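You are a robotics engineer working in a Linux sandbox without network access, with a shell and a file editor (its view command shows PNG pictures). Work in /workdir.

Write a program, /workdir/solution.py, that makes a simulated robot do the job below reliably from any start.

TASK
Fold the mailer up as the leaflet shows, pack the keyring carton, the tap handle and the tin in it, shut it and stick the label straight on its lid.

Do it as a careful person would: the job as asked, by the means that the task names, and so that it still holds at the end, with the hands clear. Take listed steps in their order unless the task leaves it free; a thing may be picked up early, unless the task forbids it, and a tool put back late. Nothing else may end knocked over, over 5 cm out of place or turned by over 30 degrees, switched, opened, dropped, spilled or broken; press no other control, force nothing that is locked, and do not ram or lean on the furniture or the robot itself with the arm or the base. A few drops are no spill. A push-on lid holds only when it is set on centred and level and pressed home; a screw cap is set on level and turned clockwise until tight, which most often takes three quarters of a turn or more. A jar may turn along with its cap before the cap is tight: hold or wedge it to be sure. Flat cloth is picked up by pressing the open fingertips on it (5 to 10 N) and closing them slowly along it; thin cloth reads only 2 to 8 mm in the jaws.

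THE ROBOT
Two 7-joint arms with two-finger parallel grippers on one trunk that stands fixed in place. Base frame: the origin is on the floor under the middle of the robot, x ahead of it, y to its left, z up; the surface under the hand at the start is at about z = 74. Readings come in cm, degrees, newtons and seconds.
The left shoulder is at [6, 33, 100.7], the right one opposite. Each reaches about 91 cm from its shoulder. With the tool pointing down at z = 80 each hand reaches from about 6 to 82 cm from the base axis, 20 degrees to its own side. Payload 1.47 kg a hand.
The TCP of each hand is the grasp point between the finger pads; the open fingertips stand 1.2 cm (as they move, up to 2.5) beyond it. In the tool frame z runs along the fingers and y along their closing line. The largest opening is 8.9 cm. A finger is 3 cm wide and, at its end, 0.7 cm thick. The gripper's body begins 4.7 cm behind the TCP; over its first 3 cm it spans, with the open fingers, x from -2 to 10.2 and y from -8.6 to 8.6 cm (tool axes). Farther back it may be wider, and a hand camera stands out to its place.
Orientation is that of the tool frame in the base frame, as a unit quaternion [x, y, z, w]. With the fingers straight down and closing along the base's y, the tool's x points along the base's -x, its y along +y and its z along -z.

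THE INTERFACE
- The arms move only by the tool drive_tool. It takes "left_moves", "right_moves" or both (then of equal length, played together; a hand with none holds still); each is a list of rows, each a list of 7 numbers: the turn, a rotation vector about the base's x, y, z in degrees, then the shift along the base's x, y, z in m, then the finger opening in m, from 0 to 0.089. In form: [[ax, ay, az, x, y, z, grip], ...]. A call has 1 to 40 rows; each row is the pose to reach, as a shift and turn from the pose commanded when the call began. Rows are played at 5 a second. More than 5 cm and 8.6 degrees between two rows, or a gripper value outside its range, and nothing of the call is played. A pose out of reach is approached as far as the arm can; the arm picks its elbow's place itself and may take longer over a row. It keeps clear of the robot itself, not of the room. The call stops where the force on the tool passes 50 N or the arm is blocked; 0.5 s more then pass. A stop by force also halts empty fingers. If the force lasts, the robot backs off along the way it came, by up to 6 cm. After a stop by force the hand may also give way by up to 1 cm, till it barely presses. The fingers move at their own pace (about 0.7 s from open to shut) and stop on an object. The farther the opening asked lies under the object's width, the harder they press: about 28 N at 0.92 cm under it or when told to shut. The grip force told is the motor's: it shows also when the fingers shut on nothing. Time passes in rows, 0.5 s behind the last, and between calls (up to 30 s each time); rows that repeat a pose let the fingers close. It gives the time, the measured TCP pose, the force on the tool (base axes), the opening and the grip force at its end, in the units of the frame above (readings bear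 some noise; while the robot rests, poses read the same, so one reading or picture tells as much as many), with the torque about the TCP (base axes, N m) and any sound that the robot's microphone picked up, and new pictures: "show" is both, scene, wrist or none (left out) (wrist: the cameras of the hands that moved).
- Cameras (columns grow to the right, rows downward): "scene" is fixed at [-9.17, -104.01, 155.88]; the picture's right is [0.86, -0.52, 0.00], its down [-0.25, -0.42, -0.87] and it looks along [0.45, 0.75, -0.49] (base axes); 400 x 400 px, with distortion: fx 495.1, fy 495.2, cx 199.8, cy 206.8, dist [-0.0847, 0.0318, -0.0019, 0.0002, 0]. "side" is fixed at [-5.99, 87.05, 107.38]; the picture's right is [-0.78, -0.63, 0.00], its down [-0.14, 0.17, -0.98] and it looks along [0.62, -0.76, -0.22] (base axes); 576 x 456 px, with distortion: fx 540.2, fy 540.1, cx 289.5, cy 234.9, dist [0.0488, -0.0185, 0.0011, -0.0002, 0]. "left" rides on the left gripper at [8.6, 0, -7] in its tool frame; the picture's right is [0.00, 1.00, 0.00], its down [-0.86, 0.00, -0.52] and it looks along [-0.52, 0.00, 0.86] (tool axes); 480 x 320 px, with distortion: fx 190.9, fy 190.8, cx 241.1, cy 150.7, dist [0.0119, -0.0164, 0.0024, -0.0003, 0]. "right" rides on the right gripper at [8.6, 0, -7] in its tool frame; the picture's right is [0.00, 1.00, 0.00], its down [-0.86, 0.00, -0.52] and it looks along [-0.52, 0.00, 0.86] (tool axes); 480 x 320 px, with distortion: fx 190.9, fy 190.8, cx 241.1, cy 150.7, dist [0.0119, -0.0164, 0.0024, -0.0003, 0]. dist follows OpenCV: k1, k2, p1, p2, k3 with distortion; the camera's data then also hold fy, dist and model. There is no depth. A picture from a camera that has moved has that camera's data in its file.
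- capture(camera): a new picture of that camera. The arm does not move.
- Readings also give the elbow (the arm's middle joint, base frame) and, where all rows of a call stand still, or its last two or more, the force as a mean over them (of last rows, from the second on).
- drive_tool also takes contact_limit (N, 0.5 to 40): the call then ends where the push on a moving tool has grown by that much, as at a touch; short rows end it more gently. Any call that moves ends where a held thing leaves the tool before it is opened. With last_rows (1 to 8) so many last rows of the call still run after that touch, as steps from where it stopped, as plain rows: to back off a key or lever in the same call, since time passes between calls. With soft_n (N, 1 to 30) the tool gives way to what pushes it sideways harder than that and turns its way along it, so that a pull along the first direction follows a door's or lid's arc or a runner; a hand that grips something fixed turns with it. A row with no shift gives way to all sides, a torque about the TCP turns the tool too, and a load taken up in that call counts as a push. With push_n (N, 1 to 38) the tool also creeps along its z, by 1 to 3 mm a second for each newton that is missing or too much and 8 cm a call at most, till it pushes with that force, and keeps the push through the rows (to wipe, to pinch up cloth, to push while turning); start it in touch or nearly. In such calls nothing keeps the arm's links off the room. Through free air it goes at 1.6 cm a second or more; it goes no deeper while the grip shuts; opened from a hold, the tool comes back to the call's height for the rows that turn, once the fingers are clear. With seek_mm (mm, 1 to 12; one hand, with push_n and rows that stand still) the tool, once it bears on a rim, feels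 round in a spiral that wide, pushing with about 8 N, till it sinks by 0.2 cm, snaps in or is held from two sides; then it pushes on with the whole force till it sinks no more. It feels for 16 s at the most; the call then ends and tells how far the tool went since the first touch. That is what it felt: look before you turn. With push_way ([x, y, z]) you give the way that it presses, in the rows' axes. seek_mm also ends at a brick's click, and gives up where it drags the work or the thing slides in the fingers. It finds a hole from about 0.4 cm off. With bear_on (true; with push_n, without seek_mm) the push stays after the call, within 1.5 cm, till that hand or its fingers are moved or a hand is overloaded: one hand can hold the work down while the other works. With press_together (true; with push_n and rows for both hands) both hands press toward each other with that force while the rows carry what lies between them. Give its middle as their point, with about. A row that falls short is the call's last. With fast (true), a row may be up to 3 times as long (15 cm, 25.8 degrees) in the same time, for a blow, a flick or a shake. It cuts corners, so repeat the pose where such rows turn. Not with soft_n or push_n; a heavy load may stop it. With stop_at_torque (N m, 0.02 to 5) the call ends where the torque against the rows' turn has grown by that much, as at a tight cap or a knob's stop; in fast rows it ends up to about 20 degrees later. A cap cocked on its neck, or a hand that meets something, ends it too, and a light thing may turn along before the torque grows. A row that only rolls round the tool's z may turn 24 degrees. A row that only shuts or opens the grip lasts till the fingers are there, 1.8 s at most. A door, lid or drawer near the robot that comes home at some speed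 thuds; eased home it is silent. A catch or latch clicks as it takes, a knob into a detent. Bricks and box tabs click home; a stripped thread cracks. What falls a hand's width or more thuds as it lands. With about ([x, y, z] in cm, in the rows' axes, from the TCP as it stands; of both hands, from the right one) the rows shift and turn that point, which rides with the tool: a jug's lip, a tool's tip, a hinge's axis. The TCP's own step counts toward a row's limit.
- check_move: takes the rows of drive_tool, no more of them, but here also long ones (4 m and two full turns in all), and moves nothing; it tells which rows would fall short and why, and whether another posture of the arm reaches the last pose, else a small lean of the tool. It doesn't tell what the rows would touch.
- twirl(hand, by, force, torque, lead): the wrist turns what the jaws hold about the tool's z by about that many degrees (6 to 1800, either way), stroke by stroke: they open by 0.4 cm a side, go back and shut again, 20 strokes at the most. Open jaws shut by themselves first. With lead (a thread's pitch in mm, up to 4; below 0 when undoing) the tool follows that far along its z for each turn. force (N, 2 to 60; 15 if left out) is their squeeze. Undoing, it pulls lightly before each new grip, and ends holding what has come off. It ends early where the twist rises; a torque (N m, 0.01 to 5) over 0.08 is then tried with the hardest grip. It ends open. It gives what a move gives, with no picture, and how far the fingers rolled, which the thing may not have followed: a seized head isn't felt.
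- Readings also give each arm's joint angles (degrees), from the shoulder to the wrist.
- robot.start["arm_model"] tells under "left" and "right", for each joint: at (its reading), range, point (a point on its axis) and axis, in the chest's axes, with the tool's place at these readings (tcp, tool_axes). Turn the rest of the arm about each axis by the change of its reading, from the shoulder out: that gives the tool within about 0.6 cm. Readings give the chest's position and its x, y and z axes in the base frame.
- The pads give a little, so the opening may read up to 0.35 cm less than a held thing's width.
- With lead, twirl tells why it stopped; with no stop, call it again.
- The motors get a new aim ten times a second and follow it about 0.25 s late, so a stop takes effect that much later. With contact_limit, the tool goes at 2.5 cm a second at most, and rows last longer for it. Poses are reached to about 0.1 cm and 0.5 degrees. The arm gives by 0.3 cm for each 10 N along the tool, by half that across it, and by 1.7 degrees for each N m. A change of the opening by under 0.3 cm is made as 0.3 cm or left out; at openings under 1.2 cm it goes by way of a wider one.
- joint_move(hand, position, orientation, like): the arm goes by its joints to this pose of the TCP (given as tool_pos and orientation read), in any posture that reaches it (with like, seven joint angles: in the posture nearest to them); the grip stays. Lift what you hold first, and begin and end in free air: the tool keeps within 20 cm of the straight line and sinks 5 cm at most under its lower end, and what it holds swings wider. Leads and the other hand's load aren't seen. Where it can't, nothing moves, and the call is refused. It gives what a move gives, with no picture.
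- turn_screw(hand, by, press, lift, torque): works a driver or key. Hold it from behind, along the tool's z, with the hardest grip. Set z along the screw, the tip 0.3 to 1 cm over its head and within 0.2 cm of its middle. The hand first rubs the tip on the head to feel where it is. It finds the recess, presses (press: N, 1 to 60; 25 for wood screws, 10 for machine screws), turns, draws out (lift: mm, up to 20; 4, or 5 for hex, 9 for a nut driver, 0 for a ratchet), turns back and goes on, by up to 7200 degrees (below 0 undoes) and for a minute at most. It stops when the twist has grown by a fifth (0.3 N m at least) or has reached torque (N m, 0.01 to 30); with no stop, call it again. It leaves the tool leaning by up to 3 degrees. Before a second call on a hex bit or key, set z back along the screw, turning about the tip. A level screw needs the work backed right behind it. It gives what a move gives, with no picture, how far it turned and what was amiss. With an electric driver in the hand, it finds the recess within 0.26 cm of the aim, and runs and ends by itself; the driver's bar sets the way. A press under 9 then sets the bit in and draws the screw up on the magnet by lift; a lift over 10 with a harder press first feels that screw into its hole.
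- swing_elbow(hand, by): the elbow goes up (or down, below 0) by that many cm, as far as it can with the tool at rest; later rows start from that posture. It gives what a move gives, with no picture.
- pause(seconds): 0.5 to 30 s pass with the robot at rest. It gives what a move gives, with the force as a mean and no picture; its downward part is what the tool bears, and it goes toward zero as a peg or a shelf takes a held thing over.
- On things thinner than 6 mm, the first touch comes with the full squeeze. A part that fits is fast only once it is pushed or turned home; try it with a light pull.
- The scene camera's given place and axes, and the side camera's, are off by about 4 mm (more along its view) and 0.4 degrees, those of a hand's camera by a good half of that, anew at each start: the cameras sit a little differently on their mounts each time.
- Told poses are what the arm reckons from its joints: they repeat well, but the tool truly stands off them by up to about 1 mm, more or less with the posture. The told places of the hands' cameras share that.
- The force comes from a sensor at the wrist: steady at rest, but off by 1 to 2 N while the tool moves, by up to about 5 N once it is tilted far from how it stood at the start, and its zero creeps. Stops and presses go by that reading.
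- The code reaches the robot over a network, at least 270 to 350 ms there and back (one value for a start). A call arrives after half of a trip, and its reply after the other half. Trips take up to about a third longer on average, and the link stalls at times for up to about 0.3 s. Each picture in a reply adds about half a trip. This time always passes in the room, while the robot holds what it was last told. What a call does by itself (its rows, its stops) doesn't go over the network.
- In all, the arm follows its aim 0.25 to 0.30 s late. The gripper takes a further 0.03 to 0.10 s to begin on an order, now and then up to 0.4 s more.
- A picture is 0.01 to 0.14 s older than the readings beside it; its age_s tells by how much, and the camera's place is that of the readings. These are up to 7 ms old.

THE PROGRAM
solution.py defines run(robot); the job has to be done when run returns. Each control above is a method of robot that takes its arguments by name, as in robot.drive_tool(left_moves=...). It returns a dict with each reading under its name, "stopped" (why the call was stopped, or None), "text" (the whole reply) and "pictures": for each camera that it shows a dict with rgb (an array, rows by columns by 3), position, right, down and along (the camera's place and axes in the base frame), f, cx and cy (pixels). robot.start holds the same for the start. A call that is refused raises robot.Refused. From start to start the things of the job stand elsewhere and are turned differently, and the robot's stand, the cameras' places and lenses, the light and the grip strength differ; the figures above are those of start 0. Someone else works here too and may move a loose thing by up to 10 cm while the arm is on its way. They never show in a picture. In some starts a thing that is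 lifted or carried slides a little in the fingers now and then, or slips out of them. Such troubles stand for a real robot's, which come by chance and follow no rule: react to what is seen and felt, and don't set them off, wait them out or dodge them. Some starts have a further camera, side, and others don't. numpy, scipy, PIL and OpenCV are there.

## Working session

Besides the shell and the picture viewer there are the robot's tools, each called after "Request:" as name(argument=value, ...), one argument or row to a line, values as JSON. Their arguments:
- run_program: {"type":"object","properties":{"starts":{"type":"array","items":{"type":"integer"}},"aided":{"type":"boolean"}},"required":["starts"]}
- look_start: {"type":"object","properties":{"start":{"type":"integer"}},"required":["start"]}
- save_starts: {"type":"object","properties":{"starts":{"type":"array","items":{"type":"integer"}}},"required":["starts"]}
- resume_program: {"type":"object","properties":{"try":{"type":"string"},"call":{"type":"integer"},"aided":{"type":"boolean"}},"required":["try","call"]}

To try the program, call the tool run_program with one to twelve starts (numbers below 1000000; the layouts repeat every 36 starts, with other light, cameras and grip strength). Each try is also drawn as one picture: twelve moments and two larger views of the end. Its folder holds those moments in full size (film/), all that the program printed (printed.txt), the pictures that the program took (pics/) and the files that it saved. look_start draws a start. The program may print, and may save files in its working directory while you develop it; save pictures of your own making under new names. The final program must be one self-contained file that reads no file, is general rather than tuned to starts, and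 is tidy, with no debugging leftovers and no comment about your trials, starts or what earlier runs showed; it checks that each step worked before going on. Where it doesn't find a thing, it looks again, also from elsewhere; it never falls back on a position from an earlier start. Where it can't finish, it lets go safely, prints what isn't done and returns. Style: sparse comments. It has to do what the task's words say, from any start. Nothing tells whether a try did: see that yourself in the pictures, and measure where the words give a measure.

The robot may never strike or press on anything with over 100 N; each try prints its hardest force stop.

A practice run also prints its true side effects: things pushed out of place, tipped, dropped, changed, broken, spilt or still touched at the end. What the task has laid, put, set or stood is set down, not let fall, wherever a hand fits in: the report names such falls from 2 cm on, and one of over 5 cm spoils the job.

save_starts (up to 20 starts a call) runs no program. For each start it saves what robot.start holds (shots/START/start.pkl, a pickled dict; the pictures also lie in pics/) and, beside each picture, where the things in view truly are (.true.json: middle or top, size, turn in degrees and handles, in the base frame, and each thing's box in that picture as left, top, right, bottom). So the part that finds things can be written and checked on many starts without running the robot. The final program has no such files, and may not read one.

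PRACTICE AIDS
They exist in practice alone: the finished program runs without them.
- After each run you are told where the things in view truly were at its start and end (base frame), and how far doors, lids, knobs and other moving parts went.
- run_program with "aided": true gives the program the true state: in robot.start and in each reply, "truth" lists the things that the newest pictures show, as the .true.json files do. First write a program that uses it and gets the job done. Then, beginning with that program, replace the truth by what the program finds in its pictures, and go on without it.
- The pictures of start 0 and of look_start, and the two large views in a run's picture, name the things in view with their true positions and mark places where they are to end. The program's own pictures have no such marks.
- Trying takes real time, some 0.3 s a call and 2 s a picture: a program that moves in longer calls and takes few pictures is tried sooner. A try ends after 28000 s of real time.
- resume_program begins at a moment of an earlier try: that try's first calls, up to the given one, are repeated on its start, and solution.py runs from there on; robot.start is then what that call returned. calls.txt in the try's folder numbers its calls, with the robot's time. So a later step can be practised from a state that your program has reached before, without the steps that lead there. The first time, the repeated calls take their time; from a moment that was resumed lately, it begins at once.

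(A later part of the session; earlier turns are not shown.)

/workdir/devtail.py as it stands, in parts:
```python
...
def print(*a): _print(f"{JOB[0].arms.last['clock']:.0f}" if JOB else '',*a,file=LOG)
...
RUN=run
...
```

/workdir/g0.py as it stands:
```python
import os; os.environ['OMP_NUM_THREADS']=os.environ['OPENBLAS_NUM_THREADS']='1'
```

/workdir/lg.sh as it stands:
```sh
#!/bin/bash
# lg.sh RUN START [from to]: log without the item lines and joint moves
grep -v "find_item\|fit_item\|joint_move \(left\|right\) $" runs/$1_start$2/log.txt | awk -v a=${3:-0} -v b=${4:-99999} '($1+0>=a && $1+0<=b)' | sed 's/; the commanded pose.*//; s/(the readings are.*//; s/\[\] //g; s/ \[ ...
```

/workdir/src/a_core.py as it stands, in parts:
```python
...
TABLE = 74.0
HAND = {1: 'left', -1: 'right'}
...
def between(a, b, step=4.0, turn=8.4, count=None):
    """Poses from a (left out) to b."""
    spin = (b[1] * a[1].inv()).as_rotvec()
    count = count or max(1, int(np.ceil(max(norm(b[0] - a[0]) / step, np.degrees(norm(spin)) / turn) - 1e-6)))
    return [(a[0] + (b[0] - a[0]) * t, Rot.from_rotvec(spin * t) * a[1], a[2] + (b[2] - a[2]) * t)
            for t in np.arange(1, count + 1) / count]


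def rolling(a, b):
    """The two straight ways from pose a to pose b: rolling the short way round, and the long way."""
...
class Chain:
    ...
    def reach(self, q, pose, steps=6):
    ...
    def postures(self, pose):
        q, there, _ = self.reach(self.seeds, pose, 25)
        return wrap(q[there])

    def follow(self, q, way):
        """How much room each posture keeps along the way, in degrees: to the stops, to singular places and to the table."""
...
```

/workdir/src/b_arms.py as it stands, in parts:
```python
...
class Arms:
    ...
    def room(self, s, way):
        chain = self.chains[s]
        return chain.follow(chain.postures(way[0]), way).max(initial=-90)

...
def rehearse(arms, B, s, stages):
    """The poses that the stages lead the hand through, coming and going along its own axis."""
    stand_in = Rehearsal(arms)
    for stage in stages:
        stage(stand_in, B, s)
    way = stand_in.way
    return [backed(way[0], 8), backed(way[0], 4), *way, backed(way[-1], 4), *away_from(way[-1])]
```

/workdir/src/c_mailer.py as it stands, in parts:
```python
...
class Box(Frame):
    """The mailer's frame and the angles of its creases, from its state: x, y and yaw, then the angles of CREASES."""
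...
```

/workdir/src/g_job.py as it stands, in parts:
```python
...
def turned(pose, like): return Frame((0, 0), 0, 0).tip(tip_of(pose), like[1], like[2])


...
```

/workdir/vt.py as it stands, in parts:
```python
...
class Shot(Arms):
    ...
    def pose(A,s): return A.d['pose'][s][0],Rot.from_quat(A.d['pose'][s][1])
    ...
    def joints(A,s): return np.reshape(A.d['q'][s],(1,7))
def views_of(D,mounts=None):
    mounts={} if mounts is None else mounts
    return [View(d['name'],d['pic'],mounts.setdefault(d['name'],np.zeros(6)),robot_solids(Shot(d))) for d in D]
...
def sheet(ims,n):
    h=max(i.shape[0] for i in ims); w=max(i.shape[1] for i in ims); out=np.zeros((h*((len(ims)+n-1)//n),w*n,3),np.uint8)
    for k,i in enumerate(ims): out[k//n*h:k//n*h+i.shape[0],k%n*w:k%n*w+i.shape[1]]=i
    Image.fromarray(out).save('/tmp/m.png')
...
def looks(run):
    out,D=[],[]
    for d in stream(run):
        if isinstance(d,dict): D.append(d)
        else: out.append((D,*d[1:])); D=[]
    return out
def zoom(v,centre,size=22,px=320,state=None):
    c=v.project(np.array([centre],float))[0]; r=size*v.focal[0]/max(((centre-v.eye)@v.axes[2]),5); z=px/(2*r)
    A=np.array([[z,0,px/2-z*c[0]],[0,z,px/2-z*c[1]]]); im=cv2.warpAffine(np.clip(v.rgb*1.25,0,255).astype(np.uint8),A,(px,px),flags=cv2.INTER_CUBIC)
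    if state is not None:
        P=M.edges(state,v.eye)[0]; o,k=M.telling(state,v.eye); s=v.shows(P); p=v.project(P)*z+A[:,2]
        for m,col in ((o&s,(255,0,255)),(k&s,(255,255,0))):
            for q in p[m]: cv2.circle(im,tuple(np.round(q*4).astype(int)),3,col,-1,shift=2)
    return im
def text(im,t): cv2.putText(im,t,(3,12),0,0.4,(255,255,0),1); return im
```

View /tmp/m.png

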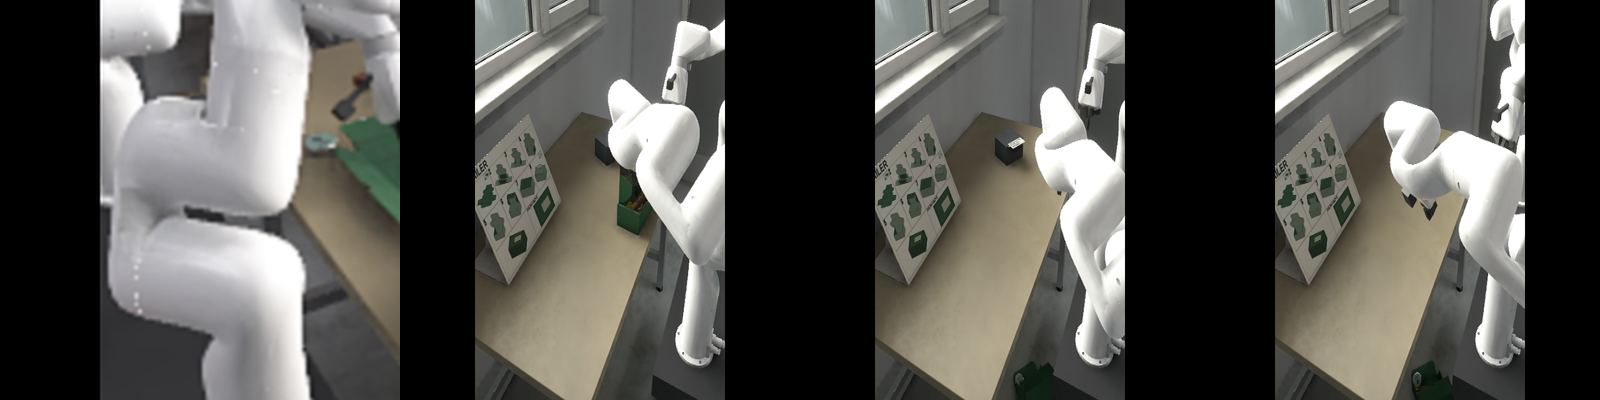

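```bash
cd /workdir; awk '$1>=462 && $1<=521' runs/049_start1/log.txt | cut -c1-330; echo; awk '$1>=222 && $1<=266' runs/049_start3/log.txt | cut -c1-250; cat > ta.py <<'E'
from vt import *
L=looks('049_start1'); ims=[]
for k,l in enumerate(L):
    D,before,exp,st,known,used=l
    t=D[-1]['clock']
    if not any(abs(t-x)<3 for x in (500,520,878,927)): continue
    D={d['name']:d for d in D}
    for n in D:
        v=views_of([D[n]])[0]; ims.append(text(zoom(v,np.r_[st[:2],81],16,300),f'{t:.0f} {n}'))
sheet(ims,6)
E
python3 ta.py; cat runs/042*/solution.py | tail -40 | cut -c1-250; cat runs/042*/printed.txt runs/041*/printed.txt | cut -c1-160 | tail -32
```

```text
464 LOOK @42.8,-4.7,358 FW=90 BW=88 ROW=90? RWT=90? RIW=85 RFE=90 RBE=90?
482   hold_front R -1,0,0g0.3 -3,-2,14g0.3
497   fold_front_ear L 0,0,0 [RWT94] [RWT94] 2,0,0 [LFE168 RWT94] [LFE168 RWT94] 0,1,0 [LFE93 RWT94] [LFE93 RWT94]
500 LOOK @42.9,-6.1,358 LFE=93 RWT=94
513 Trouble: the front wall is not between the fingers
514   hold_front R -3,-1,12g2.8
520 LOOK @42.1,-6.0,357 FW=90? BW=90? LOW=90? LWT=90? LIW=90? LFE=93 LBE=86

222 LOOK @49.1,3.4,2 FW=32
222   STOP stopped in row 4 (right hand): the held thing left the tool; the commanded pose is now the measured one
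241   hold_base R 0,0,0 -3,-2,10 -7,-6,27
241   joint_move left 
246   SHORT left hand out of reach, approached as far as the arm can: row 17 (row 17: joint 5, 7 at its end (1 is at the shoulder); short by 0.3 cm and 6.0 degree {'left': [-18.3, 8.8, 38.6, 93.3, 175.4, -79.4, 175.3]}
250 Trouble: the left arm fell short
252   joint_move left 
265 LOOK @49.0,3.5,2 BW=35?
import sys; sys.path.insert(0,'/workdir')
from fold import *
def run(robot):
    J=Job(robot); A=J.arms; B=J.box; s=-1
    hinge = np.array([HALF_U, 0.135 + WALL])
    def along(a): return np.array([-sin(a), cos(a)])
    R=rz(-14)*tool(1,55,0,-18)
    def on_lid(lid, gap=0.5,r=6.5):
        p = hinge + r * along(lid) + gap * along(lid - 90)
        return B.tip([p[0], 5.5, p[1]], R, 0,x=1.5)
    A.go({1:[A.shifted(1,B.R.apply([1,0.5,0])),A.shifted(1,B.R.apply([0.5,2,5])),on_lid(56,2)]}); J.note('over','side')
    A.go({1:[on_lid(56),on_lid(60),on_lid(64)]},step=0.8); J.note('lid 64','side')
    A.go({-1:[A.shifted(-1,B.R.apply([-1,0,0.5])),A.shifted(-1,B.R.apply([-2,-1,2])),A.shifted(-1,B.R.apply([-5,-8,7]))]},step=1.5); J.note('B off','side')
    A.go({1:[on_lid(a) for a in (70,76,82,88,92,95)]},step=0.8,dwell=5); J.note('lid 90','side')
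    A.go({1:[A.shifted(1,UP*4)]},dwell=5); J.note('free','side')
    robot.pause(seconds=20); J.note('end','side','scene')
485 over L-0,-0,-0 R-1,-1,8 BW=90 FW=90 LFE=90 LIW=88 LLW=95 LOW=90 LWT=92 L=52 RLW=97 RWT=93 TF=115 @44.0,-0.6,-10,t0
487 lid 64 L3,-0,3 R-2,-0,8 L=63 
491 B off L1,-0,2 R0,-0,0 TF=106 @44.0,-0.6,-9,t0
494 lid 90 L-3,3,26 R0,-0,-0 L=92 TF=88 @43.9,-0.5,-9,t0
497 free L-0,-0,-0 R0,-0,0  @43.8,-0.4,-8,t0
497 end L-0,-0,-0 R0,-0,0  
464 backstop L-0,-0,-1 R0,-0,0 BW=90 FW=90 LFE=90 LIW=87 LLW=95 LOW=90 LWT=92 L=7 RLW=97 RWT=93 TF=43 @43.1,-0.5,-10,t0
473 flap touched L-0,-0,-0 R-1,1,2 RIW=86 TF=53 
477 lid 30 L2,-0,1 R-4,0,5 L=24 TF=115 @43.4,-0.5,-11,t0
479 lid 52 L8,-2,-0 R-10,1,5 L=46 @43.6,-0.5,-10,t1
483 lid 62 L7,-1,-1 R-6,-2,10 L=56 @43.7,-0.6,-9,t0
487 B off L-0,0,-1 R0,-0,0 L=30 TF=68 @43.3,-0.6,-8,t0
495 lid 90 L14,2,-0 R-15,-3,4 BW=88 L=75 TF=115 @44.1,-0.6,-2,t4
498 lid free L-0,-0,-1 R-0,-0,0 L=41 TF=69 @42.2,-0.5,-4,t0
500 end L-1,-1,-1 R-0,-0,0  
```

View /tmp/m.png

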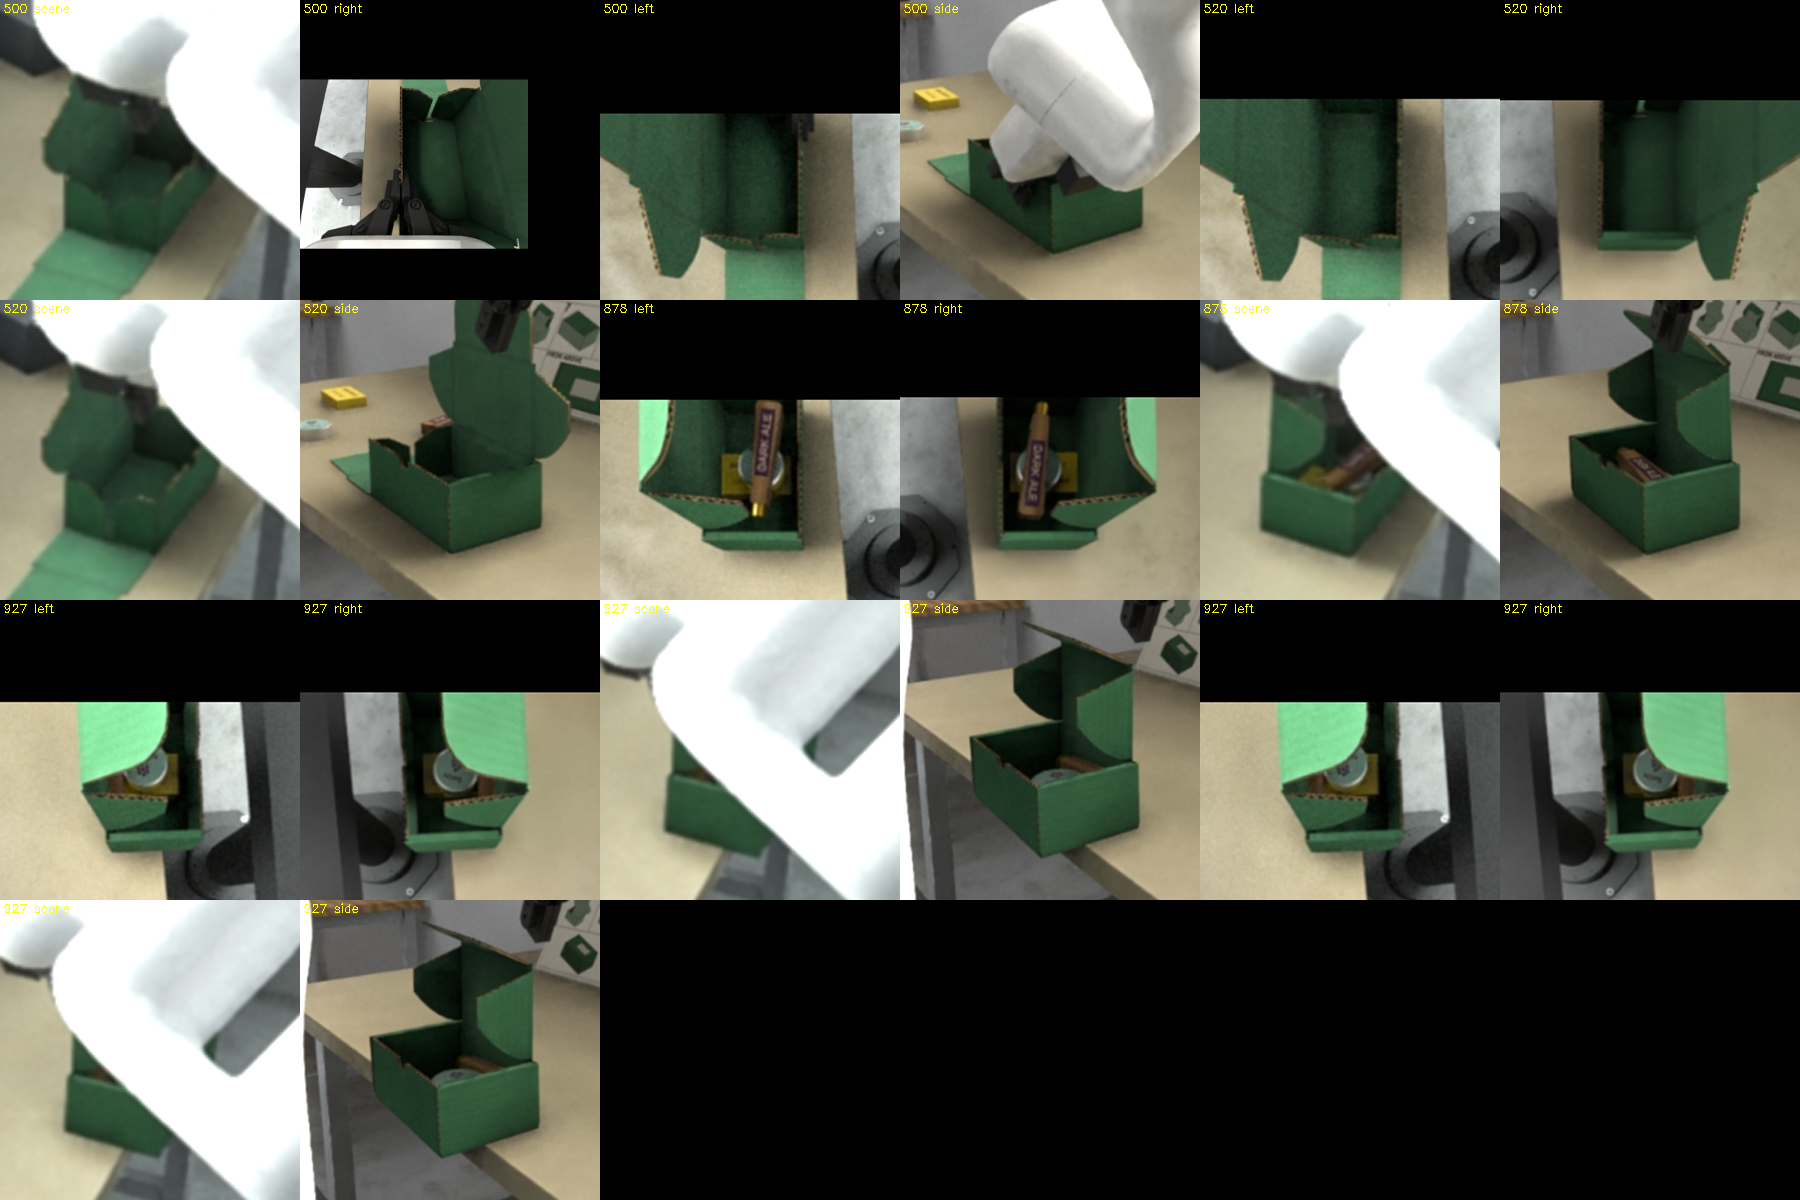

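```bash
cd /workdir
cat > ta.py <<'E'
import g0
from vt import *
from g_job import *
L=looks('049_start3'); D,before,exp,st,known,used=L[0]
A=Shot(D[-1]); A.cmd={s:(*A.pose(s),0) for s in HAND}; c=A.chains[1]; print(c.limits.T)
way=rehearse(A,Box(used),1,[lift_back]); first=turned(A.cmd[1],way[0]); way=[first,*between(first,way[0]),*way]
now=A.joints(1); print(now,[c.follow(now,l+way)[0] for l in rolling(A.cmd[1],way[0])])
x,y,_=A.cmd[1][0]; there=(np.array([np.clip(x,35,50),max(y,24),TABLE+36]),*way[0][1:]); P=c.postures(there); room=c.follow(P,between(there,way[0])+way)
r=np.argsort(0.02*np.abs(P-now).sum(1)-np.minimum(room,16))
for k in r[:4]: print(P[k],room[k])
q=P[r[:1]]
for i,p in enumerate(between(there,way[0])+way[:22]): q=c.reach(q,p)[0]; print(i,q[0].round()) if i%3==0 else 0
E
python3 ta.py; awk '$2>=240 && $2<=253' runs/049_start3/calls.txt | tr '\n' ';'
```

```text
[[-175. -116. -175.   -3. -175.  -95. -175.]
 [ 175.  118.  175.  181.  175.  178.  175.]]
[[-96.3  68.9 115.2 139.7 -37.1  67.  -44.6]] [np.float64(-3.949000663442586), np.float64(-50.417970690817555)]
[-101.66   36.27  134.86  115.52  -24.34   90.8  -117.32] -1.7292216105333296
[ -84.72   48.5   129.67  114.02  -35.51   98.65 -106.05] -2.9740245326396497
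[-74.42  58.07 129.61 112.71 -43.03 106.17 -98.32] -4.121992886552171
[-69.09  63.35 130.6  111.95 -46.9  110.83 -94.29] -4.5304627454028115
0 [-102.   37.  133.  122.  -25.   85. -116.]
3 [-100.   34.  128.  132.  -27.   72. -114.]
6 [ -50.    9.   70.  116.   -9.   60. -132.]
9 [ -26.   38.   55.   91.  -32.   68. -121.]
12 [ -12.   53.   48.   66.  -37.   75. -124.]
15 [ -12.   61.   44.   71.  -42.   63. -121.]
18 [ -12.   61.   44.   71.  -42.   63. -121.]
21 [  -6.   64.   41.   63.  -43.   71. -121.]
24 [   9.   74.   35.   37.  -45.   89. -128.]
130 241.1 s drive_tool;131 246.0 s joint_move;132 250.2 s drive_tool;133 251.5 s drive_tool;
```

```bash
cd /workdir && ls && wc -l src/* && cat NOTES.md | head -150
```

```text
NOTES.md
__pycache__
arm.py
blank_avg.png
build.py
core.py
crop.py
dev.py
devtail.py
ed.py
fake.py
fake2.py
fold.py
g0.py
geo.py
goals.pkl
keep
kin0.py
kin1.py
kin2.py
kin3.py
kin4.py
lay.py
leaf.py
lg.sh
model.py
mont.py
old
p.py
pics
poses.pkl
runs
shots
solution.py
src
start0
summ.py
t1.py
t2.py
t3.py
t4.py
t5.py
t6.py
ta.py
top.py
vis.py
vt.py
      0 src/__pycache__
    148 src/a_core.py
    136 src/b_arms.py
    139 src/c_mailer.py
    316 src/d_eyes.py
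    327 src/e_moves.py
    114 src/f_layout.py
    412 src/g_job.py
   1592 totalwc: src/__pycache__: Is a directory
```

```bash
cd /workdir && cat src/a_core.py src/b_arms.py
```

```text
"""Folds a cardboard mailer, packs three things in it, shuts it and labels it.

Lengths are in cm and angles in degrees. The mailer's frame has its origin under the middle of the base,
u toward the lid, v to the left and h up. s is 1 for the left hand or side and -1 for the right.
"""
import re
from dataclasses import dataclass
from functools import partial

import cv2
import numpy as np
from scipy.spatial.transform import Rotation as Rot

TABLE = 74.0
HAND = {1: 'left', -1: 'right'}
SHOULDER = {1: np.array([6, 33]), -1: np.array([6, -33])}
DOWN = Rot.from_quat([0, 1, 0, 0])
UP = np.array([0, 0, 1.0])
CARD = 0.27
HALF_U, HALF_V, EAR_V, WALL = 5.15, 9.33, 9.0, 6.83
OUTER, TOP, INNER, LID, FLAP = 6.79, 0.7, 6.58, 9.94, 6.08


class Trouble(Exception):
    """A move went wrong; the step may be tried again."""


class Unfinished(Exception):
    """The job can't go on."""


def rx(d): return Rot.from_euler('x', d, degrees=True)
def ry(d): return Rot.from_euler('y', d, degrees=True)
def rz(d): return Rot.from_euler('z', d, degrees=True)
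def cos(d): return np.cos(np.radians(d))
def sin(d): return np.sin(np.radians(d))
def ray(d): return np.array([cos(d), sin(d)])
def bearing(d): return np.degrees(np.arctan2(d[1], d[0]))
def norm(d): return np.linalg.norm(d, axis=-1)
def wrap(d, period=360): return (d + period / 2) % period - period / 2
def ramp(x, x0, x1, y0, y1): return float(np.interp(x, [x0, x1], [y0, y1]))
def not_within(x, low, high): return x < low or x > high


def tool(s, lean=0, roll=0, pitch=0):
    """Hand s leans to its own side and (pitch) to the robot; roll 0 has the camera in front, 90 inward."""
    return ry(-pitch) * rx(-s * lean) * rz(s * roll) * DOWN


def tip_length(grip):
    return float(np.interp(grip, [0, 3, 6, 7.5, 8.9], [2.45, 2.47, 2.08, 1.72, 1.2]))


class Frame:
    def __init__(self, origin, yaw, z=TABLE):
        self.o = np.array([origin[0], origin[1], z], float)
        self.yaw = yaw
        self.R = rz(yaw)

    def at(self, p): return self.o + self.R.apply(p)
    def local(self, p): return self.R.inv().apply(np.asarray(p, float) - self.o)

    def tip(self, p, R, grip=0, x=0, y=0):
        """The pose that puts the point (x, y) of the fingertips' plane at p."""
        R = self.R * R
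        return self.at(p) - R.apply([x, y, tip_length(grip)]), R, grip


def backed(pose, by):
    return pose[0] - pose[1].apply([0, 0, by]), pose[1], pose[2]


def between(a, b, step=4.0, turn=8.4, count=None):
    """Poses from a (left out) to b."""
    spin = (b[1] * a[1].inv()).as_rotvec()
    count = count or max(1, int(np.ceil(max(norm(b[0] - a[0]) / step, np.degrees(norm(spin)) / turn) - 1e-6)))
    return [(a[0] + (b[0] - a[0]) * t, Rot.from_rotvec(spin * t) * a[1], a[2] + (b[2] - a[2]) * t)
            for t in np.arange(1, count + 1) / count]


def rolling(a, b):
    """The two straight ways from pose a to pose b: rolling the short way round, and the long way."""
    def split(R):
        z = R.apply(UP)
        axis = np.cross(-UP, z)
        tilt = axis / max(norm(axis), 1e-9) * np.arccos(np.clip(-z[2], -1, 1))
        return tilt, bearing(Rot.from_rotvec(-tilt).apply(R.apply([-1, 0, 0])))
    (tilt0, roll0), (tilt1, roll1) = split(a[1]), split(b[1])
    short, ways = wrap(roll1 - roll0), []
    for turn in (short, short - np.copysign(360, short)):
        count = int(max(norm(b[0] - a[0]) / 4.5, np.hypot(turn, np.degrees(norm(tilt1 - tilt0))) / 8)) + 1
        ways.append([(a[0] + (b[0] - a[0]) * t, Rot.from_rotvec(tilt0 + (tilt1 - tilt0) * t) * rz(roll0 + turn * t) * DOWN,
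                      a[2] + (b[2] - a[2]) * t) for t in np.arange(1, count + 1) / count])
    return ways


class Chain:
    """An arm's kinematics, for many postures at once. Like the robot, it follows the tool with the least joint motion."""

    def __init__(self, s, model, chest):
        self.s, self.at, self.limits = s, np.array(model['at']), np.array(model['range'])
        self.points, self.axes = np.array(model['point']) + chest, np.array(model['axis'])
        self.tcp, self.turn = np.array(model['tcp']) + chest, np.array(model['tool_axes']).T
        self.skew = [np.cross(np.eye(3), a / norm(a)) for a in self.axes]
        self.seeds = np.random.default_rng(0).uniform([-90, -50, -90, 60, -130, 20, -180], [90, 60, 90, 140, 130, 120, 180], (160, 7))

    def place(self, q):
        M, t, points, axes = np.tile(np.eye(3), (len(q), 1, 1)), np.zeros((len(q), 3)), [], []
        for p, a, K, by in zip(self.points, self.axes, self.skew, np.radians(q - self.at).T[..., None, None]):
            points.append(M @ p + t)
            axes.append(M @ a)
            M = M @ (np.eye(3) + np.sin(by) * K + (1 - np.cos(by)) * (K @ K))
            t = points[-1] - M @ p
        return M @ self.tcp + t, M @ self.turn, np.stack(points, 1), np.stack(axes, 1)

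    def reach(self, q, pose, steps=6):
        goal = pose[1].as_matrix()
        for step in range(steps + 1):
            p, M, points, axes = self.place(q)
            error = np.c_[(pose[0] - p) / 25, Rot.from_matrix(goal @ M.transpose(0, 2, 1)).as_rotvec()]
            there = norm(error) < 4e-3
            if there.all() or step == steps:
                return q, there, points
            J = np.concatenate([np.cross(axes, p[:, None] - points) / 25, axes], 2)
            change = (J @ np.linalg.solve(J.transpose(0, 2, 1) @ J + 1e-4 * np.eye(6), error[..., None]))[..., 0]
            q = q + np.degrees(change * np.minimum(1, 0.4 / (np.abs(change).max(1, keepdims=True) + 1e-9)))

    def postures(self, pose):
        q, there, _ = self.reach(self.seeds, pose, 25)
        return wrap(q[there])

    def follow(self, q, way):
        """How much room each posture keeps along the way, in degrees: to the stops, to singular places and to the table."""
        room = np.full(len(q), 90.0)
        for pose in way:
            alive = room > -60
            if not alive.any():
                break
            before = q[alive]
            now, there, points = self.reach(before, pose)
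            elbow, wrist = points[:, 3], points[:, 5]
            room[alive] = np.min([
                room[alive], (now - self.limits[:, 0]).min(1), (self.limits[:, 1] - now).min(1), np.where(there, 90, -90),
                now[:, 3] - 30, 35 - np.abs(now - before).max(1),
                2 * (elbow[:, 2] - TABLE - 18), 2 * (self.s * elbow[:, 1] - 12), 4 * (wrist[:, 2] - TABLE - 10.5)], 0)
            q = q.copy()
            q[alive] = now
        return room
from a_core import *


class Arms:
    def __init__(self, robot):
        self.robot, self.last, self.loaded = robot, robot.start, False
        self.chains = {s: Chain(s, robot.start['arm_model'][HAND[s]], robot.start['chest position']) for s in HAND}
        self.cmd = {s: (*self.pose(s), min(8.9, self.opening(s))) for s in HAND}
        self.heard, self.zero = '', {s: 0 for s in HAND}

    def pose(self, s): return np.array(self.last[HAND[s] + '_tool_pos'], float), Rot.from_quat(self.last[HAND[s] + '_orientation'])
    def force(self, s): return np.array(self.last[HAND[s] + '_ft_force'], float) - self.zero[s]
    def tare(self, s): self.zero[s] += self.force(s)
    def opening(self, s): return float(self.last[HAND[s] + '_opening'])
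    def joints(self, s): return np.array([self.last[HAND[s] + '_joint angles']], float)
    def sync(self, s): self.cmd[s] = (*self.pose(s), self.cmd[s][2])

    def shifted(self, s, d, grip=None):
        p, R, g = self.cmd[s]
        return p + d, R, g if grip is None else grip

    def rows(self, way, s, step, turn):
        return [row for a, b in zip([self.cmd[s], *way], way) for row in between(a, b, step, turn)]

    def send(self, rows, **options):
        """Plays as many of the hands' rows as go in one call. Returns how far it came, and whether that was short."""
        moves = {HAND[s] + '_moves': [[*np.degrees((R * self.cmd[s][1].inv()).as_rotvec()).tolist(), *((p - self.cmd[s][0]) / 100).tolist(),
                                       float(np.clip(g / 100, 0, 0.089))] for p, R, g in way[:40]] for s, way in rows.items()}
        self.last = self.robot.drive_tool(**moves, **options)
        stopped, text = self.last['stopped'], self.last['text']
        self.heard += ' '.join(re.findall('heard: (.*)', text))
        cut = re.search(r'(?:stopped in|out of reach.*?) row (\d+)', stopped or text)
        for s, way in rows.items():
            done = min(int(cut.group(1)) if cut else 40, len(way))
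            self.cmd[s] = way[done - 1]
        for s in HAND if stopped else rows if cut or 'push_n' in options else ():
            self.sync(s)
        return done, bool(stopped or cut)

    def go(self, s, way, step=4.5, turn=8.4, dwell=0, **options):
        """Drives hand s through [(position, rotation, opening), ...]; False where it ended at the touch asked for."""
        rows = self.rows(way, s, step, turn) + [way[-1]] * dwell
        while rows:
            other = self.cmd[-s]
            done, short = self.send({s: rows}, **options)
            aim, rows, stopped = rows[done - 1], rows[done:], self.last['stopped']
            if stopped:
                if 'as much as was asked' in stopped:
                    return False
                if self.loaded or 'left the tool' not in stopped:
                    raise Trouble(stopped)
                if norm(other[0] - self.cmd[-s][0]) > 0.1:
                    self.go(-s, [other])
                rows = [aim, *rows]
            elif short and (norm(self.cmd[s][0] - aim[0]) > 1 or (self.cmd[s][1] * aim[1].inv()).magnitude() > 0.1):
                raise Trouble(f'the {HAND[s]} arm fell short')
            if short:
                rows = self.rows(rows, s, step, turn)
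        return True

    def together(self, rows):
        """Drives the hands through their rows in step."""
        for k in range(0, max(map(len, rows.values())), 40):
            if self.send({s: way[k:] for s, way in rows.items()})[1]:
                raise Trouble(self.last['stopped'] or 'an arm fell short')

    def room(self, s, way):
        chain = self.chains[s]
        return chain.follow(chain.postures(way[0]), way).max(initial=-90)

    def prepare(self, s, way, park):
        """Brings the hand to the way's first pose, in a posture from which the arm can follow the rest.

        The posture is changed, where that is needed, in the free air at park.
        """
        chain, now = self.chains[s], self.joints(s)
        leads = rolling(self.cmd[s], way[0])
        rooms = [chain.follow(now, lead + way)[0] for lead in leads]
        pick = int(rooms[0] < min(rooms[1], 10))
        if rooms[pick] < 6:
            there = (park, *way[0][1:])
            postures = chain.postures(there)
            room = chain.follow(postures, between(there, way[0]) + way)
            ranked = np.argsort(0.02 * np.abs(postures - now).sum(1) - np.minimum(room, 16))
            for k in [k for k in ranked if room[k] > rooms[pick] + 3][:4]:
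                try:
                    self.go(s, [self.shifted(s, UP * max(TABLE + 31 - self.cmd[s][0][2], 0), there[2])])
                except Trouble:
                    pass
                try:
                    self.last = self.robot.joint_move(hand=HAND[s], position=park.tolist(), orientation=there[1].as_quat().tolist(),
                                                      like=postures[k].tolist())
                except self.robot.Refused:
                    continue
                self.sync(s)
                break
            leads = rolling(self.cmd[s], way[0])
            pick = int(np.argmax([min(chain.follow(self.joints(s), lead + way)[0], 10) for lead in leads]))
        self.go(s, leads[pick])


class Rehearsal(Arms):
    """Stands in for the arms and only notes the poses asked of them."""

    def __init__(self, arms):
        self.cmd, self.loaded, self.heard, self.way = dict(arms.cmd), False, '', []

    def pose(self, s): return self.cmd[s][:2]
    def force(self, s): return np.full(3, np.nan)
    def tare(self, s): pass
    def opening(self, s): return np.nan

    def go(self, s, way, **_):
        if not self.way:
            self.cmd[s] = way[0]
        self.way += self.rows(way, s, 4.5, 8.4)
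        self.cmd[s] = way[-1]
        return True

    def together(self, rows):
        for s, way in rows.items():
            self.go(s, way[::3] + way[-1:])


def away_from(pose):
    p, R, grip = backed(pose, 8)
    return [(p, R, grip), (np.r_[p[:2], max(p[2], TABLE + 19)], R, grip)]


def rehearse(arms, B, s, stages):
    """The poses that the stages lead the hand through, coming and going along its own axis."""
    stand_in = Rehearsal(arms)
    for stage in stages:
        stage(stand_in, B, s)
    way = stand_in.way
    return [backed(way[0], 8), backed(way[0], 4), *way, backed(way[-1], 4), *away_from(way[-1])]
```

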